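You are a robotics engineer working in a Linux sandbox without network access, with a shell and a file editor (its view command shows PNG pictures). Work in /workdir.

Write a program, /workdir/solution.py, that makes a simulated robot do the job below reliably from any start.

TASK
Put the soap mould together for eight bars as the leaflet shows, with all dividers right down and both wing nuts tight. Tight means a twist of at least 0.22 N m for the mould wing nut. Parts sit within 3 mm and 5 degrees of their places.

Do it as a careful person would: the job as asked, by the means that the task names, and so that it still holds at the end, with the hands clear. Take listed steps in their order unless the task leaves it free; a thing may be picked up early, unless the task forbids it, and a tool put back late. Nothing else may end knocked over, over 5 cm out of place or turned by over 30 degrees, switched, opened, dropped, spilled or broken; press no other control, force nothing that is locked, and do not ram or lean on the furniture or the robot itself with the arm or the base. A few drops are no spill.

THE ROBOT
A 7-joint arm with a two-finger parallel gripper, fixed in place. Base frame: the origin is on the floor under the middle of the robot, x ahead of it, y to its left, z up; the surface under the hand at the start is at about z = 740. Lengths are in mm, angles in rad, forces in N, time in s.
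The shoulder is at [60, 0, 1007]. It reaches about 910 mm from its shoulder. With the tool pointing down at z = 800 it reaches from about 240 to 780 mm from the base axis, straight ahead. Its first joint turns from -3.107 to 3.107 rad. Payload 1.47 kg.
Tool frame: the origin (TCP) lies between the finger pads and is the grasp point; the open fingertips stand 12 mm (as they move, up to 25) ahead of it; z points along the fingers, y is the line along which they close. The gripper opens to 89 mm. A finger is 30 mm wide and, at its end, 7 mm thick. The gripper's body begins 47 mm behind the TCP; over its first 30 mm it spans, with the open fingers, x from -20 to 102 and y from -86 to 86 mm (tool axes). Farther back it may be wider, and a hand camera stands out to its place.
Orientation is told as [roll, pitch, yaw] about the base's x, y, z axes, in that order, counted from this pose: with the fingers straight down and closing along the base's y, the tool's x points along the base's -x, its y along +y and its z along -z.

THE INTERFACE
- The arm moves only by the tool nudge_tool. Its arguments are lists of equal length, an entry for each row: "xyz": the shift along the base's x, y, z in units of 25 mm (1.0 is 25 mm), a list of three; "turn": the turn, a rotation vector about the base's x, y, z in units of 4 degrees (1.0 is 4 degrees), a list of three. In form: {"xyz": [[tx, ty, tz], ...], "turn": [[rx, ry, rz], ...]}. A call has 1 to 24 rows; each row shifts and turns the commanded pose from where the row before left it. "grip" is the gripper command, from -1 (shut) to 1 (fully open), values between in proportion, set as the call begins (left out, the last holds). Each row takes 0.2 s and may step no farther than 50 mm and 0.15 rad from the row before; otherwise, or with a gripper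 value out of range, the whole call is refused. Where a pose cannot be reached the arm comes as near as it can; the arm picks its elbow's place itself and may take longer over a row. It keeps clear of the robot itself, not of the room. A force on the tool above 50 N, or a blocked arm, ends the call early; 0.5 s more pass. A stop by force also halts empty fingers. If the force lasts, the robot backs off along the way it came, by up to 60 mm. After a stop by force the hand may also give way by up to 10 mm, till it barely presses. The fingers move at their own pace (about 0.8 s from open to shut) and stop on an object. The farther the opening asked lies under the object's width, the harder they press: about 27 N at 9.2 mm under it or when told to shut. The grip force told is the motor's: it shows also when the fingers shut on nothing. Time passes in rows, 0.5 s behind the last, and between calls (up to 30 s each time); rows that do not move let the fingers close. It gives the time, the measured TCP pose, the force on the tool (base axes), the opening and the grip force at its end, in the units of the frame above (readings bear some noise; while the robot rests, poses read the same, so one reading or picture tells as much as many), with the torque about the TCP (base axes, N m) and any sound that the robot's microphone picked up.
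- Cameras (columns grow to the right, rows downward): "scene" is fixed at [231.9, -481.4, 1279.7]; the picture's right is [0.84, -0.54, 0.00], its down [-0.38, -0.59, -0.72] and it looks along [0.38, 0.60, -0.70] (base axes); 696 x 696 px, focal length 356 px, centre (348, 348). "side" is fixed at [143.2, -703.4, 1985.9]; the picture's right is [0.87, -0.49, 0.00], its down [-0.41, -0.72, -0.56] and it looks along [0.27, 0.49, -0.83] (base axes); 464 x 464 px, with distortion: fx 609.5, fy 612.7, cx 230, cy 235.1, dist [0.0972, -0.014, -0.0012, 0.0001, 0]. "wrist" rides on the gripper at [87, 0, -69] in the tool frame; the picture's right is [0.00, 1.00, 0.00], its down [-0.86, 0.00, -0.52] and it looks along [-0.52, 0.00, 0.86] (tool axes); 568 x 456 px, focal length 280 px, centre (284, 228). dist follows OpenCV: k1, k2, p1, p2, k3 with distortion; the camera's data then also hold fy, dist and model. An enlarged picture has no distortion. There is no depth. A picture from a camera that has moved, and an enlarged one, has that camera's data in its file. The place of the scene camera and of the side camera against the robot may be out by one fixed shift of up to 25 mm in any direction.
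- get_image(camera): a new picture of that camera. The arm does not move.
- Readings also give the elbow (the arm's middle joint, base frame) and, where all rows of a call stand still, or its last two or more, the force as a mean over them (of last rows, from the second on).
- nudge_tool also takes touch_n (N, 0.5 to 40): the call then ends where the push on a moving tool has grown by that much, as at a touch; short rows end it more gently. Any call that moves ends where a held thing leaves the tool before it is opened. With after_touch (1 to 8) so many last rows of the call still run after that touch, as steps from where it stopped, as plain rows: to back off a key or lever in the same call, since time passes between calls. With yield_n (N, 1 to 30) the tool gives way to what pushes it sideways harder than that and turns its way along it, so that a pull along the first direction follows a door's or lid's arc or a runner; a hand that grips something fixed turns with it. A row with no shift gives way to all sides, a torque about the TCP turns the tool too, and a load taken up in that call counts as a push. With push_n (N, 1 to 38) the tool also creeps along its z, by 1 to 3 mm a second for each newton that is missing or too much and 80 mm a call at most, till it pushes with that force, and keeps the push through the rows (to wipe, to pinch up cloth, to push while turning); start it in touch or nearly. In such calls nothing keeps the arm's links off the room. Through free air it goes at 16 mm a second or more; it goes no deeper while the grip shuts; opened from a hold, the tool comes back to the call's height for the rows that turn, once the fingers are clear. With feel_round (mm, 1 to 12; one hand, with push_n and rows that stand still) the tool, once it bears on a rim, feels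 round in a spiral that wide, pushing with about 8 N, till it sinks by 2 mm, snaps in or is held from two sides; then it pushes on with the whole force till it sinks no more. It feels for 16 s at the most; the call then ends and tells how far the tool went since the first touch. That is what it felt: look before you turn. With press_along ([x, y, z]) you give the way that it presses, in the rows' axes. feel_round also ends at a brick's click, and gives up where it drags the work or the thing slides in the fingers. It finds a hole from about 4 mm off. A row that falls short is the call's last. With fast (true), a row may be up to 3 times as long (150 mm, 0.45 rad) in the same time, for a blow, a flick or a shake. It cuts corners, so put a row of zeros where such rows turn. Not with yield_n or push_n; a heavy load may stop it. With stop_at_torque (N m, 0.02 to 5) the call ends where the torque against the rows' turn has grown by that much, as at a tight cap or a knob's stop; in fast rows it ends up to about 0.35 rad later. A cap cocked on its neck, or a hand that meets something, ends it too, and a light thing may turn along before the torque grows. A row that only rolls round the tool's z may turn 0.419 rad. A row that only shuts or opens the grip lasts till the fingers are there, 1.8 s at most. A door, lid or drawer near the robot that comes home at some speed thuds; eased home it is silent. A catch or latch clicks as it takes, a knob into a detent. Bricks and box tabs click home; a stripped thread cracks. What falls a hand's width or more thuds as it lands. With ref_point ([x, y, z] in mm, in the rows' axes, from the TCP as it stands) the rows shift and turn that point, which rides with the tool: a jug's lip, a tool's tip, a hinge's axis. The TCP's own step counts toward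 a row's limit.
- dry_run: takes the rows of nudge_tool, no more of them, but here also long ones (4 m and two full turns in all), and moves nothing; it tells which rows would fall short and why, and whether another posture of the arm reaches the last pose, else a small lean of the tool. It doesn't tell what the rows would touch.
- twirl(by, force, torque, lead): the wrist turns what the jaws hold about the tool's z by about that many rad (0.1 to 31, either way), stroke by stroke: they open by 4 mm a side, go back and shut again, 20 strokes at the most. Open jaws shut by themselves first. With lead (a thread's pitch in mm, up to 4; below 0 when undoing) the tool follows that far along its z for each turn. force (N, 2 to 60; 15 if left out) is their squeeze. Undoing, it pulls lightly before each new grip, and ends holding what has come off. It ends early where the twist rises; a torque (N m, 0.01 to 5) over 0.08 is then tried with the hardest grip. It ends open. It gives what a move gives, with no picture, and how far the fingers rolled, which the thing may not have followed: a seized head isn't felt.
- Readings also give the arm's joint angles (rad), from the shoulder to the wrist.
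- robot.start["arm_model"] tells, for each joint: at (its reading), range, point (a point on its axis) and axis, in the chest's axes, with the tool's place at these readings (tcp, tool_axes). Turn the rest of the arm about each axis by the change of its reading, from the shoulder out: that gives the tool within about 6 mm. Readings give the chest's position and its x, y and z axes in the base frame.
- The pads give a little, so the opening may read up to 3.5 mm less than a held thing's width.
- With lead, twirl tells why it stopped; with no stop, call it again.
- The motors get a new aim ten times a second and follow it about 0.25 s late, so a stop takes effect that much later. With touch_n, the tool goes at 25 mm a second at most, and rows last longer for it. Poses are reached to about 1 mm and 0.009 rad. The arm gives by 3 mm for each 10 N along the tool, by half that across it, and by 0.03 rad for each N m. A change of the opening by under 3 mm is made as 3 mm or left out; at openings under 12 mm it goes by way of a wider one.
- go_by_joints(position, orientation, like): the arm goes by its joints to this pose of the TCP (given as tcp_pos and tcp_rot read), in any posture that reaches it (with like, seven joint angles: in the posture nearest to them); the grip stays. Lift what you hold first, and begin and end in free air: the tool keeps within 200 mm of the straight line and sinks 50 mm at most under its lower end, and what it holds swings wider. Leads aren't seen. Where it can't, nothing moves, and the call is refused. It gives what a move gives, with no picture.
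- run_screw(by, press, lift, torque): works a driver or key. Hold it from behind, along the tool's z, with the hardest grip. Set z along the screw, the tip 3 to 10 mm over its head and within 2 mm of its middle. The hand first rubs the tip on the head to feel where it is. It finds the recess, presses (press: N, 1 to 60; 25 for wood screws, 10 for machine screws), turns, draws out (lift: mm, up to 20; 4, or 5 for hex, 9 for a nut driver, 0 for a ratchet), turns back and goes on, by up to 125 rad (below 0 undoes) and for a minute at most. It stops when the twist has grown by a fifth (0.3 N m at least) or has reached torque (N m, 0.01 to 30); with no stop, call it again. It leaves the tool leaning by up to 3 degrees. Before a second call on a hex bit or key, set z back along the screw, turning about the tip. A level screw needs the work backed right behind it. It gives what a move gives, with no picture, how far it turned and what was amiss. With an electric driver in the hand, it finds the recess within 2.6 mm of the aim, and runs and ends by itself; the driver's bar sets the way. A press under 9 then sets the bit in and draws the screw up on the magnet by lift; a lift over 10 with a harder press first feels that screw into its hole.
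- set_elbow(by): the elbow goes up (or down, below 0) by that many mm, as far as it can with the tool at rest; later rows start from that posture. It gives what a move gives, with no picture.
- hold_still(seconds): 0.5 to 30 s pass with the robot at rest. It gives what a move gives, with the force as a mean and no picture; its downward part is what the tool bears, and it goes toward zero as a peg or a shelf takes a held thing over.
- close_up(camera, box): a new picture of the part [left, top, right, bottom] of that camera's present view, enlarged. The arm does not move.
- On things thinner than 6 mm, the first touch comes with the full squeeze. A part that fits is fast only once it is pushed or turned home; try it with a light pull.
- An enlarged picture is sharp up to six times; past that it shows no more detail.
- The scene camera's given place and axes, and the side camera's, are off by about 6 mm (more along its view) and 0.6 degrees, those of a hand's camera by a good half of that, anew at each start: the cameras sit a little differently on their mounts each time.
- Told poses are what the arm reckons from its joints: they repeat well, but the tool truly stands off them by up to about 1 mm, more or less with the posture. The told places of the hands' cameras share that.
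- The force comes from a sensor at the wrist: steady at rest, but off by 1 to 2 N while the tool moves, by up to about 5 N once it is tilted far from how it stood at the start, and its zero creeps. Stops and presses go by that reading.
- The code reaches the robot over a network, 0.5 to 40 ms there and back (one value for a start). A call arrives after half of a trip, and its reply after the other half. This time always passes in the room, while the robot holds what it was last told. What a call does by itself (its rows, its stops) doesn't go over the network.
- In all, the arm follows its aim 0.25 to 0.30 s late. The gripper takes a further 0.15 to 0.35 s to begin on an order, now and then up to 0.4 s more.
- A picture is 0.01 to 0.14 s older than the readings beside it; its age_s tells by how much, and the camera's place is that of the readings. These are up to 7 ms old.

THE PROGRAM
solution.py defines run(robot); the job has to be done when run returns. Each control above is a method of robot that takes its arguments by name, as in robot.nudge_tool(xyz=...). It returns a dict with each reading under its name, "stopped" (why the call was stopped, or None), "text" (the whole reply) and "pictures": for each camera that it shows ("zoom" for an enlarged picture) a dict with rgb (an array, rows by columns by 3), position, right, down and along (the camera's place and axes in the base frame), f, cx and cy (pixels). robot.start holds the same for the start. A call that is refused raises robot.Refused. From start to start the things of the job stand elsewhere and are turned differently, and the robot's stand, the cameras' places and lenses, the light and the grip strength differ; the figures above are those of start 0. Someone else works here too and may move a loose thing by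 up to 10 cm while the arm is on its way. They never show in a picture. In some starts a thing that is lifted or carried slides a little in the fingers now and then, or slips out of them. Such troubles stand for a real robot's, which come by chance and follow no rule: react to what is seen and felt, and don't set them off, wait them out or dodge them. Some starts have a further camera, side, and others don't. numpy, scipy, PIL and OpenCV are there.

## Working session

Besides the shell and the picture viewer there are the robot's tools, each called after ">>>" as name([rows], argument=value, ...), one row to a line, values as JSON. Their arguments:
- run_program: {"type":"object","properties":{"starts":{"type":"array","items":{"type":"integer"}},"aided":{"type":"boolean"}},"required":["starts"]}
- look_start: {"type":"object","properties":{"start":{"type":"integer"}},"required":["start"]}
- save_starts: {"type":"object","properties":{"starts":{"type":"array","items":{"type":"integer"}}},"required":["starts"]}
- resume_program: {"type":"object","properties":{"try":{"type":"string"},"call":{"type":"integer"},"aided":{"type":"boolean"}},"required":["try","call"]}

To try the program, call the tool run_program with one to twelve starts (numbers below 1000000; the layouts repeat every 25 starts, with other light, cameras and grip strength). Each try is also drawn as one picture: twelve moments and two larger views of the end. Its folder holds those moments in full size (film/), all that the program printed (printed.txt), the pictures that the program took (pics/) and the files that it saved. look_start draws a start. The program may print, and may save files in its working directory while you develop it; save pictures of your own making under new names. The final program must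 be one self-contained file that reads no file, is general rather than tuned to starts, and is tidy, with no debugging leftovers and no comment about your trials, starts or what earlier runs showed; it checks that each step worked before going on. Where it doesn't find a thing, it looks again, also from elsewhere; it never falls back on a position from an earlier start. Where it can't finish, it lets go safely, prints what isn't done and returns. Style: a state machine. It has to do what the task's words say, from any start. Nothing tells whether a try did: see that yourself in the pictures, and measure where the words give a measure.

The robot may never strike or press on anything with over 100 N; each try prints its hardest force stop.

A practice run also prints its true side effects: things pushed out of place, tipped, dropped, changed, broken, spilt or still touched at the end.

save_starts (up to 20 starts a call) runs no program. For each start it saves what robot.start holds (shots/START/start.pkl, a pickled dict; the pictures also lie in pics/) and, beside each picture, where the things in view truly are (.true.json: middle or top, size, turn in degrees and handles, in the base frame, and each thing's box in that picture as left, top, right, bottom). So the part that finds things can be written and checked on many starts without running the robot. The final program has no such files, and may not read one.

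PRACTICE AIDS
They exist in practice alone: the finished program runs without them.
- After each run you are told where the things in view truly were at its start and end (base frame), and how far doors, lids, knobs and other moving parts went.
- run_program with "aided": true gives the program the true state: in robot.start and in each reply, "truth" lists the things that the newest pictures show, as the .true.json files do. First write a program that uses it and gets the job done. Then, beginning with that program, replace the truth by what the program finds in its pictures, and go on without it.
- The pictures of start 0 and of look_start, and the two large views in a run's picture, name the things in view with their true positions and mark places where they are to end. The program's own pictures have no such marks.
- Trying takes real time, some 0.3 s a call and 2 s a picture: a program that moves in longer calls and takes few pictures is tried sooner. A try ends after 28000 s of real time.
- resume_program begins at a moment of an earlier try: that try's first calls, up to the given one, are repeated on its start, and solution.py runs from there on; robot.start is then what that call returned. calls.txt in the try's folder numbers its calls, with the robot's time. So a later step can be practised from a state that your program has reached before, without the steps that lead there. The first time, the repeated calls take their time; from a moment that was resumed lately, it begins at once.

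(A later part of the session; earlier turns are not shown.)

```bash
cd /workdir && sed -n 1,380p src/h_job.py
```

```text
# ---------------------------------------------------------------- the job

PATIENCE, SETBACK_EFFORT = 150, 5
LONGEST_HAUL = 36.0
RELEASE_HEIGHT = 16.0
CARRY_MARGIN = 22.0
ACROSS_TRIES = (0, 0.7, -0.7, 0, 1.3, -1.3, 0.4, -0.4, 1.9, -1.9)
HOLE_TRIES = [(0, 0)] + [(radius * math.cos(angle), radius * math.sin(angle))
                         for radius, count in ((1.1, 6), (2.1, 9)) for angle in np.arange(count) * 2 * math.pi / count]
JAM_TRIES = ((0, 0), (0, 0), (0.8, 0), (-0.8, 0), (0, 0.7), (0, -0.7), (1.6, 0), (-1.6, 0))
TIGHT = 0.34


class Job(Bench):
    """A state machine: each state is a method that gives the next state, or None at the end."""

    def __init__(self, robot):
        super().__init__(robot)
        self.plan = self.offset = self.scene = None
        self.nut = self.seat = self.nut_grasp = self.axis = None
        self.hauled = self.mould_checked = False
        self.misses = []
        self.effort = 0

    def run(self):
        """Steps through the states; gives up where much effort has brought no further part into the mould."""
        state, most_placed = self.survey, 0
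        while state:
            try:
                state = state()
            except Exception as trouble:  # whatever has gone wrong, the hand has to be freed
                self.count_setback(trouble)
                state = self.break_out if state == self.recover else self.recover
            self.effort += 1
            if len(self.placed) > most_placed:
                self.effort, most_placed = 0, len(self.placed)
            if state and self.effort > PATIENCE:
                state = self.give_up()

    def count_setback(self, reason):
        print("Setback:", reason)
        self.effort += SETBACK_EFFORT

    # -- getting to know the table

    def survey(self):
        arm = self.arm
        arm.grip(FULL_OPENING)
        arm.unwind(SURVEY_SPOTS[0][0] * DEG)
        views = self.scan_table()
        frame = self.find_base(views)
        if frame is None:
            raise Trouble("the base of the mould is not to be seen")
        self.base, middle = Body(BASE, frame), frame[:3, 3]
        turned = [self.view_from(pose(np.r_[middle[:2], 935], tool_axes(arm.bearing(middle) + turn)))
                  for turn in (math.pi / 2, -math.pi / 2)]
        if not self.calibrate(views + turned):
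            self.base = None
            raise Trouble("the pictures of the base do not agree")
        self.find_parts(views)
        return self.choose

    def choose(self):
        """Picks the next step of the leaflet and the part for it."""
        empty = [seat for seat in self.seats if not seat.part]
        if not empty:
            return self.finish
        shape, intruder = empty[0].shape, next((part for part in self.loose if self.lies_on_mould(part)), None)
        if intruder and intruder.shape is not shape:
            return self.shift_part(intruder)
        in_the_way = [seat for seat in self.seats[self.seats.index(empty[0]):] if seat.part and seat.shape is not shape]
        if in_the_way:
            return self.undo(in_the_way[-1])
        seats = [seat for seat in empty if seat.shape is shape]
        if shape in (SIDE, NUT) and len(seats) == 2 and not self.hauled and self.haulage() is not None:
            return self.haul
        parts = [intruder] if intruder else [part for part in self.loose if part.shape is shape]
        if not parts:
            return self.search
        if shape is NUT:
            self.nut, self.seat = parts[0], seats[0]
            return self.study_nut
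        self.plan = plan_seating(self.arm, self.base, parts, seats, self.things, self.misses)
        return self.approach if self.plan else self.shift_part(parts[0])

    def lies_on_mould(self, part):
        """Whether a loose board is in the way of the parts that are still to go in."""
        room = box(-STUD_X - 14, STUD_X + 14, -GROOVE_Y - 12, GROOVE_Y + 12, 2, 200)[None]
        return part.shape is not NUT and separation(part.frame, part.shape.solids, self.base.pose, room) < 0

    def shift_part(self, part):
        """Sets about moving a part to a better place: in the fingers or, where they keep missing it, by sliding it."""
        seats = [seat for seat in self.seats if seat.shape is part.shape and not seat.part]
        self.plan = len(self.misses) < 2 and plan_shifting(self.arm, self.base, part, seats, self.things, self.misses)
        return self.approach if self.plan else self.make_room(part)

    def studs(self):
        """The tips of the studs, the one nearer to the shoulder first."""
        tips = apply(self.base.pose, [(x, 0, STUD_HEIGHT) for x in (-STUD_X, STUD_X)])
        return sorted(tips, key=lambda tip: norm(tip - self.arm.shoulder))

    def haulage(self):
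        """The shift of the mould that brings its far stud well within reach; None if needless or blocked."""
        near, far = self.studs()
        spare = self.arm.spare_reach(pose(far + 35 * EZ, tool_axes(0)))
        way = unit(near - far) * min(38 - spare, LONGEST_HAUL)
        room = clearance(shift(*way) @ self.base.pose, BASE.solids, self.others(self.base, *self.placed))
        return way if spare < 22 and room > 3 else None

    def haul(self):
        """Draws the mould a little nearer by the tip of its near stud."""
        arm, way = self.arm, self.haulage()
        self.hauled = True
        arm.grip(30)
        tool = pose(self.studs()[0] + (fingertip_reach(6) - 8) * EZ, tool_axes(math.atan2(-way[1], -way[0])))
        self.go(shift(z=25) @ tool)
        if arm.line(tool, step=3, touch_n=4):
            arm.grip(0)
            if arm.opening > 3:
                arm.line(shift(*way) @ tool, step=3, touch_n=25)
                self.base.pose = shift(*(arm.tool - tool)[:2, 3]) @ self.base.pose
        self.let_go(30)
        self.take_stock(self.scan_round(self.base.pose[:3, 3]))
        return self.choose

    def undo(self, seat):
        """Takes a part out again, because one that has to go in before it has come out of its seat."""
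        if seat.shape is NUT:
            return self.give_up
        part = self.unseat(seat)
        self.plan = plan_shifting(self.arm, self.base, part, [seat], self.things)
        return self.approach if self.plan else self.give_up

    # -- boards

    def approach(self):
        """Brings the hand in front of the part and makes sure that it is still there."""
        part, grasp = self.plan.part, self.plan.grasp
        part.pose = expected = part.pose @ grasp.symmetry
        self.arm.grip(grasp.opening)
        view = self.view_from(part.pose @ grasp.closing @ shift(z=-STANDOFF))
        starts = [expected]
        if part.shape in (SIDE, END) and abs(expected[2, 2]) > 0.95:
            starts.append(expected @ turned_over(part.shape, EZ))
        match = self.eye.best_fit([view], part, starts, where_seen(part), self.things, (4, 2.5, 1.5, 0.8))
        if match.seen > 30 and not match.convincing:
            part.pose = expected
            return self.lose(part)
        distance, angle = gap(expected @ grasp.closing, part.pose @ grasp.closing)
        return self.take if distance < 8 and angle < 5 * DEG else self.choose

    def take(self):
        arm, part, grasp = self.arm, self.plan.part, self.plan.grasp
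        target = part.pose @ grasp.closing
        self.misses.append(target)
        arm.line(target @ shift(z=-36), step=15)
        if not arm.line(target @ shift(z=1.5 * (grasp.depth < 4)), step=4, touch_n=5) and gap(arm.tool, target)[0] > 2.5:
            raise Trouble("the fingers met something beside the " + part.shape.name)
        arm.grip(0)
        if abs(arm.opening - grasp.width + 0.8) > 3:
            raise Trouble("the fingers have not closed on the " + part.shape.name)
        off = change_between(target, arm.tool) * (1, 0, 1, 0, 1, 0)
        part.pose, part.held, arm.holding = inv(nudged(grasp.holding, off)), True, True
        if not arm.line(shift(z=25) @ arm.aim, step=6, touch_n=15):
            raise Trouble("the %s is stuck" % part.shape.name)
        self.misses.clear()
        return self.carry if self.plan.seat else self.put_down

    def home(self):
        """Where the held part is to end: between the grooves that take it, as they really stand."""
        seat = self.plan.seat
        goal, holders = seat.pose, {END: SIDE, CROSS_DIVIDER: SIDE, LONG_DIVIDER: END}.get(seat.shape)
        if holders:
            ends = [apply(inv(goal) @ holder.part.pose, (apply(inv(holder.pose), goal[:3, 3])[0], 2, 0))
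                    for holder in self.seats if holder.shape is holders]
            left, right = sorted(ends, key=lambda end: end[0])
            goal = goal @ flat_pose(0, (left[1] + right[1]) / 2, 0, math.atan2(*(right - left)[1::-1]))
        return self.base.pose @ goal

    def poised(self, heights, along=0.0, across=(0.0, 0.0)):
        """The tool's pose that holds the part's two lower corners, the far one first, so high over the seat's mouth."""
        part = self.plan.part
        length, _, height = part.shape.size
        far = -math.copysign(1, inv(part.pose)[0, 3])
        turn = far * np.array([0, heights[1] - heights[0], across[0] - across[1]]) / length
        offset = pose((far * along, np.mean(across), self.plan.seat.entry + np.mean(heights)), rot(turn))
        return self.home() @ shift(z=-height) @ offset @ shift(z=height) @ inv(part.pose)

    def carry(self):
        """Brings the part over its seat, clear of the studs, and checks both in pictures."""
        part = self.plan.part
        rise = STUD_HEIGHT + 10 - (0 if part.shape is SIDE else WALL_HEIGHT)
        self.go(self.poised((rise, rise)), CARRY_MARGIN)
        if part.shape.colour != "wood":
            along = inv(part.pose)[0, 3]
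            belied = self.sight_load().belied
            part.pose = part.pose @ shift(inv(part.pose)[0, 3] - along)
            if belied and self.plan.regrips < 2 or self.has_slid():
                return self.reset_grip
        if self.mould_in_doubt():
            return self.find_mould
        return self.thread_bar if part.shape is BAR else self.touch_off

    def mould_in_doubt(self):
        """Looks at the mould; right after it has been looked at from all sides, one poor picture does not count."""
        checked, self.mould_checked = self.mould_checked, False
        return not self.mould_stands() and not checked

    def has_slid(self):
        distance, angle = gap(inv(self.plan.part.pose), self.plan.grasp.holding)
        return distance > 8 or angle > 4 * DEG

    def reset_grip(self):
        """Stands a part that may have slid on the table to take it anew; a divider stays between the fingers for that."""
        arm, part, grasp = self.arm, self.plan.part, self.plan.grasp
        self.count_setback("the %s has to be gripped anew" % part.shape.name)
        self.plan.regrips += 1
        target, hang = plan_standing(arm, part.shape, grasp, self.things), 0.4 * part.shape.size[0]
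        part.pose = inv(grasp.holding)
        self.go(shift(z=hang) @ target, hang)
        arm.line(shift(z=-3) @ target, step=2.5, touch_n=8)
        if part.shape not in DIVIDERS:
            part.pose, part.held = target @ part.pose, False
            self.let_go(grasp.opening)
            return self.inspect
        arm.holding = False
        arm.grip(grasp.width + 8)
        arm.line(target, step=3, touch_n=6)
        arm.holding = True
        arm.grip(0)
        arm.line(shift(z=20) @ target, step=6)
        starts = [part.pose @ shift(along) for along in (0, -4, 4, -8, 8, -13, 13, -19, 19)]
        if self.eye.best_fit([arm.look()], part, starts, slack(3, 0.1, 0.3, 0.1, 0.15, 0.1), self.things,
                             (3, 1.5, 0.8)).share > 0.8:
            along = shift(inv(part.pose)[0, 3] - grasp.holding[0, 3])
            self.plan.grasp = replace(grasp, closing=along @ grasp.closing, holding=along @ grasp.holding)
        part.pose = inv(self.plan.grasp.holding)
        return self.carry

    def touch_off(self):
        """Presses the board's lower edge down beside its groove, which levels it and tells its height."""
        arm, part, seat = self.arm, self.plan.part, self.plan.seat
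        aside = (math.copysign(0.4 * part.shape.size[1] + 4, inv(seat.pose)[1, 3]),) * 2
        for _ in range(3):
            if not arm.line(self.poised((20, 20), 0, aside), self.poised((14, 14), 0, aside), step=4, touch_n=3):
                break
            arm.line(self.poised((5, 5), 0, aside), step=2.5, touch_n=3)
            arm.line(self.poised((-4, -4), 0, aside), step=1, touch_n=6)
            excess = arm.press() - self.poised((0, 0))[2, 3]
            level = pose(arm.tool[:3, 3], self.home()[:3, :3])
            tilt = rot_vector((inv(level) @ arm.tool @ part.pose)[:3, :3]) * EY
            part.pose = inv(arm.tool) @ shift(z=-excess) @ level @ spin(-tilt) @ inv(level) @ arm.tool @ part.pose
            if self.has_slid():
                break
            arm.line(self.poised((3.5, 3.5), 0, aside), step=3)
            if abs(excess) < 2.5:
                arm.line(self.poised((3.5, 3.5)), step=3)
                self.sight_mould()
                return self.enter
        arm.line(shift(z=30) @ arm.aim, step=6)
        return self.reset_grip

    def dip(self, start, stop, onward, lean):
        """Swings a corner down from one pose to the next and moves it onward; tells whether it is in its groove.

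        A corner that misses lands on the groove's edge, or it pushes a loose side outwards by more than `lean`.
        """
        arm = self.arm
        arm.line(start, step=2, turn=0.01)
        if arm.follow([blend(start, stop, share) for share in np.linspace(0.1, 1, 10)], touch_n=2.5, stop_at_torque=0.14):
            arm.line(onward, step=0.6, touch_n=3)
            if self.plan.part.shape not in (END, CROSS_DIVIDER) or self.sides_stand(lean):
                return True
            arm.line(stop, step=1)
        arm.line(start, step=1)
        return False

    def enter(self):
        """Sets the far corner into its groove, moves it to the groove's end and then lowers the near corner."""
        arm, shape = self.arm, self.plan.part.shape
        back, forth = {SIDE: (-3, 5), LONG_DIVIDER: (-1.4, 2.4)}.get(shape, (-1.8, 2))
        for far in ACROSS_TRIES:
            start, stop, ahead = (self.poised((height, 2.5), along, (far, far))
                                  for height, along in ((2.5, back), (-3, back), (-3, forth)))
            if self.dip(start, stop, ahead, 4):
                break
        else:
            raise Trouble("the %s does not find its groove" % shape.name)
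        along = forth - gap(arm.aim, ahead)[0]
        home = along - 0.6 if shape is SIDE and along < forth - 0.1 else 0
        for near in ACROSS_TRIES:
            across = far, 0.6 * far + near
            if self.dip(self.poised((-3, 2.5), along, across), self.poised((-3, -3), along, across),
                        self.poised((-3, -3), home, across), 2.5):
                self.offset = home, 0.7 * np.array(across)
                return self.sink
        raise Trouble("the %s does not find its second groove" % shape.name)

    def thread_bar(self):
        """Finds the stud with the bar's hole."""
        arm = self.arm
        if not arm.line(self.poised((4, 4)), step=4, touch_n=3):
            raise Trouble("the clamp bar touched the stud too early")
        self.sight_mould()
        for along, across in HOLE_TRIES:
            arm.line(self.poised((2, 2), along, (across, across)))
            if arm.line(self.poised((-4, -4), along, (across, across)), step=0.9, touch_n=3):
                self.offset = 0.7 * along, 0.7 * np.array([across, across])
                return self.sink
            arm.line(self.poised((2, 2), along, (across, across)))
        raise Trouble("the clamp bar does not find its stud")

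    def sink(self):
        """Lowers the part, easing it past whatever it catches on, and lets go.

        A board between the loose sides is let go a little above its place: held fast, it would lever them over.
        """
        arm, part, seat = self.arm, self.plan.part, self.plan.seat
        along, across = self.offset
        height = (0 if part.shape in (SIDE, BAR) else RELEASE_HEIGHT) - seat.entry
        for ahead, aside in JAM_TRIES:
            goal = self.poised((height, height), along + ahead, across + aside)
            arm.line(shift(z=arm.aim[2, 3] - goal[2, 3]) @ goal, step=0.8, touch_n=6)
            if not arm.line(shift(z=-3) @ goal, step=2, touch_n=5):
                arm.press()
            excess = arm.tool[2, 3] - goal[2, 3]
            if excess < 4:
                break
            arm.line(shift(z=3.5) @ arm.aim)
        self.settle_in(part, seat, self.home())
        self.let_go(self.plan.grasp.opening)
        return self.choose if part.shape in (SIDE, BAR) and abs(excess) < 1.5 else self.press_home

    def settle_in(self, part, seat, frame):
        part.pose, part.held, part.carrier, seat.part = inv(self.base.pose) @ frame, False, self.base, part
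        self.loose.remove(part)

    def let_go(self, opening):
        arm = self.arm
        arm.holding = False
        arm.line(pose(np.r_[arm.aim[:2, 3], arm.tool[2, 3]], arm.aim[:3, :3]))
        arm.grip(opening)
        arm.line(*(arm.eased(arm.polar(arm.aim @ shift(z=-back)), least) for back, least in ((20, 2), (STANDOFF, 8))), step=10)

    def press_home(self):
        """Presses on the part's top with the fingertips and feels whether it is right down."""
        arm, part, seat = self.arm, self.plan.part, self.plan.seat
        level, heights = apply(self.base.pose, seat.pose[:3, 3])[2], []
        arm.line(shift(z=seat.entry / 2) @ arm.aim)
        arm.grip(0)
        upright = pose(axes=tool_axes(arm.bearing(arm.aim[:3, 3]) + arm.heading(arm.aim)))
        leans = [blend(upright, arm.aim, share)[:3, :3] for share in np.linspace(0, 1.2, 7)]
        for share in (-0.3, 0.3):
            spot = np.r_[apply(part.frame, (share * part.shape.size[0], 0, 0))[:2], level]
            tools = [fingertips_on(spot, axes) for axes in leans]
            for tool in [tool for tool in tools if strain(arm, tool, seat.entry + 6) < math.inf][:1]:
                arm.line(shift(z=seat.entry + 6) @ tool, step=8, touch_n=4)
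                for step in (3, 1.5):
                    arm.line(shift(z=-5) @ tool, step=step, touch_n=6)
                heights.append(arm.tool[2, 3] - tool[2, 3])
                arm.line(shift(z=seat.entry + 6) @ tool, step=10)
        if heights and max(np.abs(heights)) < 2.2:
            return self.choose if self.mould_stands() else self.find_mould
        self.count_setback("%s is not right down" % seat.name)
        self.unseat(seat)
        part.pose = shift(z=np.mean(heights or [0])) @ part.pose
        return self.inspect

    def unseat(self, seat):
        part, seat.part = seat.part, None
        part.pose, part.carrier = part.frame, None
        self.loose.append(part)
        return part

    def put_down(self):
        """Sets the part down where it can be taken in a better way; in a slot it is then leant against the pegs."""
        arm, part, rest = self.arm, self.plan.part, self.plan.rest
        self.go(shift(z=28) @ rest[0] @ inv(part.pose))
        self.sight_load()
        for aside in (0, 3, -3, 6, -6):
```

```bash
cd /workdir && sed -n 380,712p src/h_job.py
```

```text
        for aside in (0, 3, -3, 6, -6):
            way = [shift(*aside * rest[0][:3, 1] * (1, 1, 0)) @ frame @ inv(part.pose) for frame in rest]
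            arm.line(shift(z=26) @ way[0], step=3)
            if arm.line(shift(z=5) @ way[0], step=2, touch_n=2.5):
                arm.lower(12, 2, step=0.7)
            excess = arm.tool[2, 3] - way[0][2, 3]
            if len(rest) == 1 or excess < 9:
                break
            arm.line(shift(z=12) @ arm.aim, step=3)
        if len(rest) > 1:
            arm.follow([shift(z=excess + 1) @ tool for tool in way[:-2]], touch_n=2)
        part.pose, part.held = rest[-1], False
        self.let_go(self.plan.grasp.width + 14)
        return self.inspect

    def inspect(self):
        """Looks from two sides at a part that has been set down."""
        arm, part = self.arm, self.plan.part
        arm.grip(FULL_OPENING)
        top, turn = apply(part.pose, corners(part.shape.bounds))[:, 2].max(), rot(EZ * arm.bearing(part.middle))
        views = [self.view_from(self.overhead(part.middle + turn @ (-20, aside, 0), top + 190)) for aside in (-70, 70)]
        return self.choose if self.refit(views, part, (6, 4, 2.5, 1.5, 1)).convincing else self.lose(part)

    # -- setbacks

    def lose(self, part, why="is not where it was"):
        """Forgets a loose part that is not where it was thought to be, and has it looked for round that place."""
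        self.count_setback("a %s %s" % (part.shape.name, why))
        self.scene = self.arm.tool[:3, 3] if part.held else part.middle
        self.loose.remove(part)
        return self.search

    def make_room(self, part):
        self.plan, self.misses = plan_sliding(self.arm, part, self.things), []
        return self.slide if self.plan else self.lose(part, "cannot be taken as it seems to lie")

    def slide(self):
        """Presses the fingertips on a part that lies too near to other things and slides it into the open."""
        arm, part = self.arm, self.plan.part
        self.count_setback("a %s has no room round it for the fingers" % part.shape.name)
        arm.grip(0)
        self.go(shift(z=20) @ self.plan.tool, 5)
        if arm.lower(32, 3, step=1.5):
            arm.line(shift(z=-3) @ arm.aim, step=1)
            start = arm.tool
            arm.line(shift(*self.plan.way) @ arm.aim, step=3, touch_n=12)
            part.pose = shift(*(arm.tool - start)[:2, 3]) @ part.pose
        arm.line(shift(z=50) @ arm.aim, step=6)
        return self.choose if part.shape is NUT else self.inspect

    def take_stock(self, views):
        """Checks the known things against the views; follows a mould that has moved and forgets parts that are gone."""
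        base = self.base
        matches = self.sight_mould(views)
        whole = self.mould_match(matches)
        if whole.seen > 150 and whole.share < 0.55 and not matches[base].convincing:
            frame = self.find_base(views)
            if frame is not None:
                base.pose = min((frame, frame @ HALF_TURN), key=lambda option: gap(option, base.pose)[1])
                matches = self.sight_mould(views)
        for seat in self.seats:
            if seat.part in self.unsecured and matches[seat.part].belied:
                seat.part = None
        for part in self.loose[:]:
            if not part.held and part.shape is not NUT:
                trial = Body(part.shape, part.pose)
                if self.eye.fit(views, {trial: where_seen(part)}, self.others(part), (3, 1.5, 1))[trial].belied:
                    self.loose.remove(part)

    def lacking(self):
        """The shapes of the parts that are neither in the mould nor known to lie anywhere."""
        shapes = [seat.shape for seat in self.seats if not seat.part]
        for part in self.loose:
            shapes.remove(part.shape)
        return shapes

    def gather(self, views, area):
        """Takes stock and looks for every part that is lacking; one that turns up in its seat counts as placed."""
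        self.take_stock(views)
        for shape in self.lacking():
            part = self.find_stray(views, shape, area)
            if part:
                self.loose.append(part)
                for seat, turn in itertools.product(self.seats, symmetries(shape)):
                    distance, angle = gap(self.base.pose @ seat.pose, part.frame @ turn)
                    if seat.shape is shape is not NUT and not seat.part and distance < 2.5 and angle < 3 * DEG:
                        self.settle_in(part, seat, part.frame @ turn)

    def search(self):
        """Looks round the place of a setback and, if a part is still lacking, all over the table."""
        self.arm.grip(FULL_OPENING)
        place, self.scene = self.scene, None
        if place is not None:
            self.gather(self.scan_round(place), (place[:2] - 230, place[:2] + 230))
        for mirrored in (False, True):
            if self.lacking():
                self.gather(self.scan_table(mirrored), WORK_AREA)
        if self.lacking():
            self.count_setback("not to be found: " + ", ".join(shape.name for shape in self.lacking()))
            self.scene, self.effort = self.base.pose[:3, 3], self.effort + PATIENCE // 4
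        return self.choose

    def find_mould(self):
        """Looks at the mould from all sides; a part in the hand is set down if an earlier one has come out."""
        self.count_setback("the mould does not look as it did")
        load, place = self.load, self.base.pose[:3, 3]
        self.gather(self.scan_round(place, 1130), (place[:2] - 300, place[:2] + 300))
        if not load:
            return self.choose
        if next(seat for seat in self.seats if not seat.part).shape is load.shape:
            self.mould_checked = True
            return self.carry_nut if load.shape is NUT else self.carry
        if load.shape is NUT:
            return self.put_nut_down
        self.plan = plan_shifting(self.arm, self.base, load, [self.plan.seat], self.things, held=self.plan.grasp)
        return self.put_down if self.plan else self.give_up

    def recover(self):
        """Frees the hand after a setback and picks the job up again."""
        arm, load = self.arm, self.load
        held, arm.holding = arm.holding, False
        arm.rest()
        if load and held and arm.opening > 1.2:
            arm.holding = True
            if arm.line(arm.eased(arm.polar(shift(z=60) @ arm.aim)), step=4, touch_n=8):
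                self.ease_wrist()
                if load.shape is NUT:
                    return self.put_nut_down
                return self.reset_grip if self.plan.seat else self.put_down
            if load.shape is NUT and min(norm(apply(arm.tool, load.pose[:3, 3]) - tip) for tip in self.studs()) < 15:
                self.leave_on_thread()
        self.scene = arm.tool[:3, 3]
        if self.load:
            self.loose.remove(load)
        self.let_go(WING_SPAN + 10 if self.axis is not None else arm.opening + 8)
        self.ease_wrist()
        if self.axis is not None:
            return self.rejoin_nut
        return self.search if self.base else self.survey

    def break_out(self):
        """Goes by the joints into an easy posture where the hand cannot be led out of the one that it is in."""
        self.arm.unwind(self.arm.bearing(self.arm.tool[:3, 3]))
        return self.recover

    def ease_wrist(self):
        arm = self.arm
        if abs(arm.joints[4]) > 2 or arm.joints[5] < 0 or abs(arm.joints[6]) > 3:
            arm.unwind(arm.bearing(arm.tool[:3, 3]))

    def give_up(self):
        """Sets down what the hand holds, takes the hand clear and tells what is not done."""
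        arm = self.arm
        print("Not done:", ", ".join(seat.name for seat in self.seats if not seat.part))
        try:
            if self.load:
                spot = free_spots(arm, self.things, 1)[0]
                self.go(pose(spot + (0, 0, 200), arm.aim[:3, :3]))
                arm.lower(200, 3, step=4)
            self.let_go(WING_SPAN + 20)
        except Exception as trouble:
            print("The hand may not be clear:", trouble)

    def finish(self):
        """Takes the hand clear and has a last look."""
        self.go(self.overhead(self.base.pose[:3, 3], 1100))
        print("The mould is together." if self.mould_stands() else "The mould does not look as the leaflet shows it.")

    # -- the wing nuts

    def study_nut(self):
        """Looks closely at how the nut rests, from above and from where the hand will take it."""
        arm, nut = self.arm, self.nut
        expected, level = nut.middle, Relief(self.others(nut)).under(nut.middle)
        arm.grip(50)
        self.go(self.overhead(expected, level + 200))
        views = [self.close_view(nut, 90)]
        share = self.outline(views).search(nut, level)
        if share > 0.3 and norm((nut.middle - expected)[:2]) > 20:
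            return self.study_nut
        if share < 0.6:
            return self.lose(nut)
        grasp = plan_nut_grasp(arm, nut, self.things)
        if grasp:
            self.go(shift(z=40) @ grasp.tool)
            views.append(self.close_view(nut))
            outline = self.outline(views)
            if outline.fit(nut, slack(3, 3, 3, 10, 10, 10), level) < 0.88 and outline.search(nut, level) < 0.7:
                return self.lose(nut)
            grasp = plan_nut_grasp(arm, nut, self.things, grasp.tool)
        self.nut_grasp = grasp
        return self.take_nut if grasp else self.make_room(nut)

    def take_nut(self):
        """Takes the nut with the fingertips right down on what it lies on."""
        arm, nut, grasp = self.arm, self.nut, self.nut_grasp
        arm.grip(grasp.opening)
        self.go(shift(z=24) @ grasp.tool, 3)
        if arm.lower(21, 5, step=3):
            raise Trouble("the fingers met something beside the wing nut")
        arm.settle(shift(z=2) @ grasp.tool, 0.4)
        if arm.lower(4.5, 3, step=0.5):
            arm.line(shift(z=1.2) @ arm.aim)
        arm.grip(0)
        if abs(arm.opening - grasp.width + 0.5) > 2.5:
            raise Trouble("the fingers have not closed on the wing nut")
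        nut.pose, nut.held, arm.holding = inv(arm.tool) @ nut.pose, True, True
        if not arm.line(shift(z=30) @ arm.aim, step=6, touch_n=15):
            raise Trouble("the wing nut is stuck")
        self.sight_nut(slack(2, 2, 2, 8, 8, 8))
        return self.carry_nut if grasp.for_screwing else self.put_nut_down

    def put_nut_down(self):
        arm, nut = self.arm, self.nut
        target = plan_nut_rest(arm, nut, self.things)
        if target is None:
            print("There is no room to set the wing nut down")
            return self.give_up
        self.go(shift(z=14) @ target)
        self.sight_nut(slack(2, 2, 2, 8, 8, 8))
        if not arm.lower(apply(arm.aim @ nut.pose, np.concatenate(NUT_PIECES))[:, 2].min() - TABLE_Z - 4, 4, step=3):
            arm.lower(7, 3, step=0.6)
        nut.pose, nut.held, arm.holding = arm.tool @ nut.pose, False, False
        arm.grip(arm.opening + 14)
        arm.line(shift(z=50) @ arm.aim, step=10)
        return self.choose

    def sight_nut(self, freedom):
        """Fits the held nut to a picture; a poor fit leaves its pose as it was."""
        nut, before = self.nut, self.nut.pose
        if self.outline([self.close_view(nut)]).fit(nut, freedom) < 0.8:
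            nut.pose = before

    def stud_hold(self, heading, height, offset=(0, 0)):
        """The tool's pose that holds the nut upright, this high over the tip of the stud."""
        top = apply(self.base.pose @ self.seat.pose, (*offset, self.seat.entry + height))
        axes = tool_axes(self.arm.bearing(top) + heading)
        return pose(top - axes @ self.nut.pose[:3, 3], axes)

    def carry_nut(self):
        arm, nut, heading = self.arm, self.nut, 110 * DEG
        self.go(self.stud_hold(heading, 8))
        if self.mould_in_doubt():
            return self.find_mould
        self.sight_nut(slack(1, 0.3, 1, 1, 3, 3))
        if nut.pose[2, 2] > -math.cos(7 * DEG):
            raise Trouble("the wing nut has tipped in the fingers")
        for offset in HOLE_TRIES:
            arm.line(self.stud_hold(heading, 2, offset))
            arm.line(self.stud_hold(heading, -7, offset), step=0.8, touch_n=3)
            if arm.tool[2, 3] < self.stud_hold(heading, -3.3)[2, 3]:
                return self.start_nut
            arm.line(self.stud_hold(heading, 2, offset))
        raise Trouble("the wing nut does not find its stud")

    def twist(self, axis, angle, step=0.2, **options):
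        """Turns the hand round the stud, clockwise from above for an angle above zero."""
        count = math.ceil(abs(angle) / step)
        return self.arm.follow([shift(*axis) @ spin(-EZ * angle * (k + 1) / count) @ shift(*-axis) @ self.arm.aim
                                for k in range(count)], **options)

    def start_nut(self):
        """Turns the nut under a light push until the thread has it."""
        arm, nut = self.arm, self.nut
        for _ in range(3):
            axis = apply(arm.tool, nut.pose[:3, 3])
            self.twist(axis, arm.heading(arm.tool) + 110 * DEG, push_n=4)
            arm.rest()
            arm.aim = arm.tool.copy()
            if not arm.line(shift(z=3) @ arm.aim, step=0.6, touch_n=4):
                self.leave_on_thread()
                return self.screw
            self.twist(axis, arm.heading(arm.tool) - 110 * DEG)
            arm.lower(8, 3, step=0.8)
        raise Trouble("the wing nut does not take the thread")

    def leave_on_thread(self):
        arm, nut = self.arm, self.nut
        nut.pose, nut.held, arm.holding = arm.tool @ nut.pose, False, False
        self.axis = nut.pose[:3, 3].copy()

    def regrip(self):
        """Opens wide enough to pass the wings, goes back half a turn and takes the hub again."""
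        arm = self.arm
        arm.grip(WING_SPAN + 10)
        level = apply(self.base.pose @ self.seat.pose, (0, 0, 2.5 + fingertip_reach(2 * HUB_RADIUS)))[2]
        arm.line(pose(np.r_[self.axis[:2], level], tool_axes(arm.bearing(self.axis) + arm.heading(arm.tool))))
        self.twist(self.axis, -math.pi, 0.35)
        arm.grip(0)
        if abs(arm.opening - 2 * HUB_RADIUS) > 4:
            if arm.opening < HUB_RADIUS:
                self.axis = None
                self.loose.remove(self.nut)
            raise Trouble("the fingers have not closed on the wing nut")

    def rejoin_nut(self):
        """Comes back over a nut that is on its thread, with the hand turned anew."""
        arm = self.arm
        self.go(pose(self.axis + (0, 0, 60), tool_axes(arm.bearing(self.axis) - 60 * DEG - 20 * DEG * (self.effort % 3))))
        self.sight_mould()
        self.axis = apply(self.base.pose, self.seat.pose[:3, 3])
        return self.screw

    def screw(self):
        """Runs the nut down by half turns until the twist grows."""
        arm = self.arm
        for _ in range(24):
            self.regrip()
            before = arm.force
            if not self.twist(self.axis, math.pi, stop_at_torque=0.12):
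                return self.tighten
            self.axis[:2] += np.clip(0.06 * (arm.force - before)[:2], -0.4, 0.4)
        raise Trouble("the wing nut does not come down")

    def tighten(self):
        arm, twists = self.arm, [0.0] * 3
        for _ in range(60):
            if arm.heading(arm.tool) < -115 * DEG:
                self.regrip()
            self.twist(self.axis, 3 * DEG)
            twists.append(arm.torque[2])
            if np.mean(twists[-4:]) > TIGHT:
                break
        else:
            raise Trouble("the wing nut does not get tight")
        self.settle_in(self.nut, self.seat, flat_pose(*apply(self.base.pose, self.seat.pose[:3, 3]), yaw_of(arm.tool)))
        self.axis = None
        self.let_go(WING_SPAN + 10)
        return self.choose


def run(robot):
    Job(robot).run()
```

```bash
cd /workdir && cat src/g_bench.py dev/ckload.py dev/x16.py /tmp/t.py; cat lgs lg
```

```text
# ---------------------------------------------------------------- what is known of the table

WORK_AREA = ((190, -690), (900, 700))
SURVEY_SPOTS = ((-52, 480), (-34, 630), (-17, 400), (0, 630), (17, 400), (34, 630), (52, 480))
TALLEST_PART = TABLE_Z + RACK_FLOOR + SIDE.size[2]
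PARTS = ((BAR, 2), (SIDE, 2), (END, 2), (LONG_DIVIDER, 1), (CROSS_DIVIDER, 3))

FIXED = np.full(6, 1e-6)
ON_TABLE = slack(3, 3, 0.4, 0.08, 0.08, 1)
IN_SEAT = slack(0.6, 0.6, 0.2, 0.3, 0.05, 0.3)
AT_REST = slack(4, 3, 3, 2, 1.5, 1.5)
LEVEL_IN_FINGERS = slack(0.5, 0.1, 0.001, 0.1, 0.001, 0.1)


def in_fingers(part):
    """How a held part can shift: in the plane of the pads, not across it."""
    across = np.abs(part.pose[1, :3])
    return np.r_[0.1 + 2 * (1 - across), (0.1 + 1.5 * across) * DEG]


def where_seen(part):
    """The freedom of a part seen before: one that stands or lies level keeps its height."""
    up = np.abs(part.pose[2, :3])
    if up.max() < math.cos(1.2 * DEG):
        return AT_REST
    return np.r_[0.3 + 4 * (1 - up), (0.4 + 1.5 * up) * DEG]


class Bench:
    """The things on the table as far as they are known, and the ways to look at them and to move among them."""

    def __init__(self, robot):
        self.arm = Arm(robot)
        self.eye = Eye(robot.start["pictures"]["wrist"], self.arm.tool)
        self.lens = View(robot.start["pictures"]["wrist"], self.arm.tool, self.arm.opening)
        self.grey = self.lens.grey()
        self.base, self.fixtures, self.loose, self.seats = None, [TABLE], [], mould_seats()

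    @property
    def placed(self):
        return [seat.part for seat in self.seats if seat.part]

    @property
    def boards(self):
        return [part for part in self.placed if part.shape is not NUT]

    @property
    def unsecured(self):
        """The boards that could come out of the mould: a clamp bar keeps in all that is under it."""
        return [part for part in self.boards if part.shape is BAR] or self.boards

    @property
    def things(self):
        return [thing for thing in self.fixtures + [self.base] + self.placed + self.loose if thing and not thing.held]

    @property
    def load(self):
        return next((part for part in self.loose if part.held), None)

    def others(self, *bodies):
        return [thing for thing in self.things if thing is not TABLE and thing not in bodies]

    # -- moving

    def go(self, target, margin=10.0):
        """Takes the hand and its load to the pose, over everything on the way and where possible not over the mould."""
        arm, load = self.arm, self.load
        points = skin(np.r_[finger_boxes(arm.opening), HAND_BOXES[:5]])
        if load:
            points = np.r_[points, apply(load.pose, skin(load.shape.hull))]
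        relief, options = Relief(self.others(), margin), []
        floor = TABLE_Z if gap(arm.aim, target)[0] < 40 else TALLEST_PART
        for detour, distances in enumerate(((340, 560), (300, 300), (400, 400), (500, 500), (600, 600))):
            way = arm.route(target, 0, distances)
            poses = [tool for start, stop in zip(way, way[1:] + [target]) for tool in arm.between(start, stop, 10, 0.06)]
            height = max(tool[2, 3] + np.max(np.maximum(relief.under(at), floor) + margin - at[:, 2])
                         for tool in poses for at in [apply(tool, points)])
            inside = np.abs(apply(inv(self.base.pose), [tool[:3, 3] for tool in poses])) if load else np.ones((1, 3))
            exposure = np.sum(np.all(inside[:, :2] < (END_X + 10, GROOVE_Y + 20), axis=1)) if load else 0
            options.append((height + 4 * exposure + 0.3 * len(poses) + 5 * (detour > 0), height, distances))
        _, height, distances = min(options)
        arm.travel(arm.route(target, height, distances), target)

    def overhead(self, point, height):
        """The tool's pose at which the camera, at this height, looks down on the point as steeply as the wrist allows."""
        arm, mount = self.arm, self.eye.mount
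        for pitch in np.linspace(CAMERA_TILT, 0, 8):
            axes = tool_axes(arm.bearing(point), pitch)
            sight = axes @ mount[:3, 2]
            camera = np.r_[point[:2], TABLE_Z] + sight * (height - TABLE_Z) / sight[2]
            values = arm.polar(pose(camera - axes @ mount[:3, 3], axes))
            values[1] = max(values[1], 290)
            if arm.wrist(arm.from_polar(values))[0] > 0.3:
                break
        return arm.eased(values)

    # -- looking

    def view_from(self, tool):
        self.go(tool)
        return self.arm.look()

    def scan_table(self, mirrored=False):
        """Views of the whole table; mirrored, the near and the far viewpoints change places."""
        spots = [self.arm.shoulder + (1030 - distance if mirrored else distance) * rot(EZ * bearing * DEG)[:, 0]
                 for bearing, distance in SURVEY_SPOTS]
        views = [self.view_from(self.overhead(spot, 1170)) for spot in spots]
        self.grey = np.median([view.grey() for view in views], axis=0)
        return views

    def scan_round(self, point, height=1090.0):
        """Views of the surroundings of a point from four sides."""
        turn = rot(EZ * self.arm.bearing(point))
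        return [self.view_from(self.overhead(point + turn @ (out, aside, 0), height))
                for out, aside in ((-90, -70), (50, -90), (70, 70), (-70, 90))]

    def close_view(self, body, span=64.0):
        """An enlarged picture round a small thing, some `span` mm high."""
        arm, lens = self.arm, self.lens
        frame = arm.tool @ body.pose if body.held else body.frame
        point = apply(inv(arm.tool @ self.eye.mount) @ frame, body.shape.middle)
        half = min(max(span * lens.f / point[2], lens.height / 6), lens.height) / 2
        half = np.array([half * lens.width / lens.height, half])
        middle = np.clip(lens.pixels(point), half, (lens.width, lens.height) - half)
        return arm.look(np.r_[middle - half, middle + half])

    def outline(self, views):
        return NutOutline(self.eye, views, self.grey, self.things)

    def find(self, search, shape, attitudes, area, tries=1):
        """The part of this shape that the views bear out best, or None."""
        found = []
        for attitude in attitudes:
            frames = []
            for score, frame in search.rectangles(shape, attitude, area):
                if len(frames) < tries and score > 0.25 and all(
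                        norm(apply(frame, shape.middle) - apply(other, shape.middle)) > 12 for other in frames):
                    frames.append(frame)
                    turns = [np.eye(4)] + [turned_over(shape, axis) for axis in (np.eye(3) if attitude.spans[0] else [EZ])]
                    part, freedom = Body(shape, frame), AT_REST if attitude.spans[0] else slack(3, 2, 1, 0.3, 1, 1)
                    match = self.eye.best_fit(search.views, part, [frame @ turn for turn in turns], freedom,
                                              search.known, (3, 2, 1.5))
                    if match.convincing and match.seen > 70 * bool(attitude.spans[0]) and self.has_room(part):
                        found.append((score + match.share, part))
        return max(found, key=lambda entry: entry[0], default=(0, None))[1]

    def has_room(self, part):
        """Whether the part can be where it seems to be, without reaching into the table or into other parts."""
        solid = [thing for thing in self.things if thing.shape not in (LONG_RACK, SHORT_RACK, LEAFLET, NUT)]
        return clearance(part.frame, part.shape.solids, set(solid) - {part}) > -5

    def find_in_seat(self, views, shape):
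        """Looks for a board that has slid into an empty seat, wholly or in part."""
        for seat in self.seats:
            if seat.shape is shape and not seat.part:
                part, home = Body(shape, np.eye(4)), self.base.pose @ seat.pose
                starts = [home @ shift(z=height) for height in np.arange(0, seat.entry + 1, 8)]
                match = self.eye.best_fit(views, part, starts, slack(1, 1.5, 4, 0.5, 3, 1), self.things, (3, 2, 1.2, 0.8))
                if match.seen > 40 and match.share > 0.85 and self.has_room(part):
                    return part
        return None

    def find_base(self, views):
        """The pose of the base, or None."""
        level = TABLE_Z + BASE_HEIGHT
        known = [thing for thing in self.fixtures + self.loose if thing is not TABLE]
        candidates = Search(self.eye, views, known).rectangles(BASE, Attitude(np.eye(3), (level, level)), WORK_AREA)
        base = Body(BASE, candidates[0][1])
        match = self.eye.fit(views, {base: ON_TABLE * 3}, known, (8, 5, 4, 3))[base]
        return flat_pose(*base.pose[:2, 3], level, yaw_of(base.pose)) if match.share > 0.4 else None

    def calibrate(self, views):
        """Fits the camera's seat on the hand to the fingers and to views of the bare base; tells whether they then agree."""
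        free = {self.base: slack(10, 10, 0.1, 0.02, 0.02, 2)}
        self.eye.fit(views, free, (), (18, 15, 12, 9, 7, 5, 3, 2, 1.2), slack(4, 4, 4, 0.5, 0.5, 0.5))
        self.arm.grip(0)
        self.eye.centre_on_fingers(self.arm.look())
        matches = self.eye.fit(views, free, (), (2, 1.2, 0.8), slack(4, 0.05, 4, 0.5, 0.5, 0.5))
        return matches[self.base].share > 0.87

    def find_parts(self, views):
        """Finds the leaflet, the racks and the parts as they are laid out."""
        search, upright = Search(self.eye, views, [self.base]), np.eye(3)
        frame = search.leaflet(((680, -500), (1100, 500)))
        if frame is not None:
            self.fixtures.append(Body(LEAFLET, frame))
            search.add(self.fixtures[-1])
        for shape, count in PARTS:
            top = TABLE_Z + shape.size[2]
            heights = {BAR: (top, top), SIDE: (top, top + RACK_FLOOR)}.get(shape, (top + RACK_FLOOR,) * 2)
            for _ in range(count):
                part = self.find(search, shape, [Attitude(upright, heights, (0, 0.04 * (shape is SIDE), math.pi))], WORK_AREA, 2)
                if part:
                    self.loose.append(part)
                    search.add(part)
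        self.loose += [Body(NUT, pose(place - NUT.middle)) for _, place in search.brass_spots(WORK_AREA)[:2]]
        for rack, shapes in ((LONG_RACK, [LONG_DIVIDER]), (SHORT_RACK, [END, CROSS_DIVIDER])):
            boards = [part.pose for part in self.loose if part.shape in shapes]
            if boards:
                place = np.median([board[:2, 3] for board in boards], axis=0)
                self.fixtures.append(Body(rack, flat_pose(*place, TABLE_Z + RACK_FLOOR, yaw_of(boards[0]))))

    def find_stray(self, views, shape, area):
        """Looks for a part that may rest in any way, on the table or on other things."""
        search = Search(self.eye, views, self.others())
        if shape is NUT:
            taken = [thing.middle for thing in self.things if thing.shape is NUT]
            return next((Body(NUT, pose(place - NUT.middle)) for _, place in search.brass_spots(area)
                         if all(norm((place - other)[:2]) > 18 for other in taken)), None)
        attitudes = []
        for face, rise, spans in ((rot(EX * math.pi / 2), 110, (1.1, 1.1)), (np.eye(3), 95, (0.6, 1.1)),
                                  (rot(EY * math.pi / 2), 35, (0.5, 0.5))):
            top = TABLE_Z + abs(face[2] @ shape.size)
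            attitudes += [Attitude(face, (top, top + min(rise, 75)), (0.02, 0.02, math.pi)),
                          Attitude(face, (0.8 * top + 0.2 * TABLE_Z, top + rise), (*spans, math.pi))]
        part = self.find_in_seat(views, shape) or self.find(search, shape, attitudes, area, 3)
        if part:
            self.refit(views, part, (1.5, 1))
        return part

    def refit(self, views, part, reaches):
        """Fits a loose board to the views and gives the match; one that is about flat on the table is taken to be so."""
        match = self.eye.fit(views, {part: AT_REST}, self.things, reaches)[part]
        normal = part.pose[:3, 1] * np.sign(part.pose[2, 1])
        flat = resting(shift(*part.middle) @ spin(np.cross(normal, EZ)) @ shift(*-part.middle) @ part.pose, part.shape, TABLE_Z)
        if normal[2] > 0.99 and norm(apply(flat - part.pose, corners(part.shape.bounds))).max() < 2.5:
            part.pose = flat
        return match

    def sight_mould(self, views=None):
        """Fits the mould and a held board to a new picture, or to these; gives the matches."""
        views, load = views or [self.arm.look()], self.load
        held = {load: FIXED} if load and load.shape is not NUT else {}
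        clear = dict.fromkeys(held, LEVEL_IN_FINGERS) if load and load.shape.colour != "wood" else held
        before = {body: body.pose for body in [self.base, *self.boards, *held]}
        self.eye.fit(views, {self.base: ON_TABLE, **dict.fromkeys(self.boards, FIXED), **held}, self.things, (4, 2.5, 1.5))
        matches = self.eye.fit(views, {self.base: ON_TABLE, **dict.fromkeys(self.boards, IN_SEAT), **clear},
                               self.things, (1.2, 0.8, 0.6))
        for body, match in matches.items():
            if match.belied:
                body.pose = before[body]
        return matches

    def mould_match(self, matches):
        """The match of the base and the boards in it, taken as one."""
        own = [matches[body] for body in [self.base] + self.boards]
        return Match(sum(match.seen for match in own), sum(match.found for match in own))

    def mould_stands(self):
        matches = self.sight_mould()
        return self.mould_match(matches).share > 0.6 and not any(
            matches[part].doubtful if part.shape is SIDE else matches[part].belied for part in self.unsecured)

    def sides_stand(self, lean):
        """Whether a picture shows that neither long side is pushed outwards by more than this at its top."""
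        view = self.arm.look()
        for part in self.placed[:2]:
            side = Body(SIDE, part.frame)
            match = self.eye.best_fit([view], side, [part.frame @ shift(y=-out) for out in (0, 3, 6)],
                                      slack(1, 2, 0.3, 0.1, 0.05, 0.1), self.others(part) + [self.load], (2.5, 1.5, 0.8))
            if match.convincing and change_between(part.frame, side.pose)[1] < -lean:
                return False
        return True

    def sight_load(self):
        """Fits the held board to a picture and gives the match; a poor fit leaves its pose as it was."""
        load, before = self.load, self.load.pose
        match = self.eye.fit([self.arm.look()], {load: in_fingers(load)}, self.things, (3, 1.5, 0.8))[load]
        if not match.convincing:
            load.pose = before
        return match


# load a checkpoint offline
import glob,os,types,sys
os.chdir('/workdir/tmp')
exec(''.join(open(f).read() for f in sorted(glob.glob('/workdir/src/[a-y]_*.py')))+open('/workdir/dev/hooks.py').read())
os.chdir('/workdir')
def ck(path):
    u=Un(open(glob.glob('/workdir/runs/'+path)[0],'rb')); u.robot=None; return u.load()
def views_of(run,idx):
    P=pickle.load(open('/workdir/runs/%s/views.pkl'%run,'rb')); out=[]
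    for i in idx:
        v=View.__new__(View); v.__dict__.update(P[i]); v._keys={}; v.rgb=np.float32(cv2.imdecode(P[i]['png'],1)); out.append(v)
    return out
def regather(run,c,idx,verbose=True):
    global log
    j=ck('%s/ck_%d_search.pkl'%(run,c)); j.misses=[]; V=views_of(run,idx); place=j.scene if j.scene is not None else np.array([500,0,0])
    old=log
    if verbose: log=lambda *a: builtins.print(' '.join(map(str,a))[:110]) if a[0].strip().split()[0] in('rect','best') else None
    before=list(j.loose)+j.placed; t=time.time(); j.gather(V,(place[:2]-230,place[:2]+230) if j.scene is not None else WORK_AREA); log=old
    builtins.print('==>',run,c,'%.0fs'%(time.time()-t),[(ab(p.shape),desc(p.frame),p in j.placed) for p in j.loose+j.placed if p not in before],'lacking',[ab(s) for s in j.lacking()])
    return j,V
sys.path.insert(0,'/workdir')
from pk import mont
def wire(j,V,bodies,k=2,half=110,cols=4):
    ims=[]
    for v in V:
        im=cv2.resize(np.clip(v.rgb,0,255).astype(np.uint8),None,fx=k,fy=k,interpolation=cv2.INTER_CUBIC)
        for b,col in zip(bodies,((255,0,0),(0,0,255),(0,255,0))):
            c=(j.eye.project(v,apply(b.frame,corners(b.shape.bounds)))+.5)*k-.5
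            for a in range(8):
                for m in (1,2,4):
                    if not a&m: cv2.line(im,tuple(np.int32(c[a]*8)),tuple(np.int32(c[a|m]*8)),col,1,cv2.LINE_AA,3)
        u=np.int32(j.eye.project(v,bodies[0].middle)*k); h=half*k
        ims.append(np.pad(im,((3*h,3*h),(3*h,3*h),(0,0)))[u[1]+2*h:u[1]+4*h,u[0]+2*h:u[0]+4*h])
    mont(ims,'/workdir/tmp/a.png',cols,[str(v.n) for v in V])
def P(*a): return pose(a[:3],Rotation.from_euler('xyz',a[3:],degrees=True).as_matrix())
# injected drops
class D: rng=None; left=None; count={}; P=(0.65,0.05); part=None
_f2=Arm.follow
JOB=[]
_init=Job.__init__
def init(self,robot):
    _init(self,robot); JOB.append(self)
    D.rng=np.random.default_rng(int(np.asarray(robot.start['pictures']['wrist']['rgb'],float).sum())%100000+SEED)
    D.first=FIRST[D.rng.integers(len(FIRST))]
Job.__init__=init
FIRST=(0,2,4,5,8)
SEED=1
def follow2(self,poses,**k):
    if not self.holding or not JOB or not JOB[0].load:
        D.left=None; return _f2(self,poses,**k)
    job=JOB[0]
    if D.left is None:
        key=(job.load.shape.name,len(job.placed)); n=D.count.get(key,0)
        D.left=D.rng.uniform(0,36) if D.rng.random()<D.P[min(n,1)] and len(job.placed)>=D.first else 1e9
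        D.count[key]=n+1
    prev=self.aim
    for i,p in enumerate(poses):
        d,a=gap(prev,p); prev=p
        D.left-=1 if d>15 or a>.05 else .12
        if D.left<0 and 'grip' not in k and 'push_n' not in k:
            if i and not _f2(self,poses[:i],**k): return False
            self.holding=False; D.left=None
            log('DROP',ab(job.load.shape),'at',desc(self.tool@job.load.pose),'in base',apply(inv(job.base.pose),apply(self.tool@job.load.pose,job.load.shape.middle)))
            rest=poses[i:i+4]; rest+=[rest[-1]]*(5-len(rest))
            _f2(self,rest,grip=float(np.clip(2*(self.opening+9)/FULL_OPENING-1,-1,1)))
            self.grip(0)
            if self.opening>1.2:
                log('DROP did not fall'); self.holding=True; D.left=1e9
                return _f2(self,poses[i+4:],**k) if poses[i+4:] else True
            raise Trouble("the part has left the fingers")
    return _f2(self,poses,**k)
Arm.follow=follow2
exec(open('/workdir/dev/ckload.py').read())
def pl(j):
    j.misses=[]; t=time.time(); s=j.choose(); p=j.plan
    if isinstance(p,Plan): print(s.__name__,'%.1fs'%(time.time()-t),ab(p.part.shape),desc(p.part.pose),'tool',desc(p.part.pose@p.grasp.symmetry@p.grasp.closing),'d',p.grasp.depth,'seat' if p.seat else desc(p.rest[-1]))
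    else: print(s.__name__,'%.1fs'%(time.time()-t),p and p.way)
    return s
def chain(path):
    j=ck(path); print(path)
    for k in range(5):
        s=pl(j); p=j.plan
        if isinstance(p,Slide): p.part.pose=shift(*p.way)@p.part.pose
        elif not p or p.seat: break
        else: p.part.pose=p.rest[-1]
for c in ('030_start10/ck_146_choose.pkl','030_start1/ck_109_choose.pkl','030_start8/ck_95_choose.pkl','030_start9/ck_482_choose.pkl','028_start1/ck_65_choose.pkl'): chain(c)
#!/bin/sh
# lgs RUN : short log after first DROP, without bulk fits
W=${W:-150} ./lg runs/$1 | sed -n '/^DROP\|Setback/,$p' | grep -vE '^ fit v\[[0-9]+, [0-9]+, [0-9]+' 
#!/bin/sh
# lg RUN [from-pattern] : compact log
sed -e 's/stopped in row \([0-9]*\): the force on the tool changed.*/TOUCH\1/' -e "s/{'touch_n': /{t/" -e 's/  */ /g' -e 's/\[ /[/g' -e 's/ \]/]/g' -e 's/-0\. /0 /g' -e 's/ 0\. / 0 /g' $1/log.txt | cut -c1-${W:-260}
```

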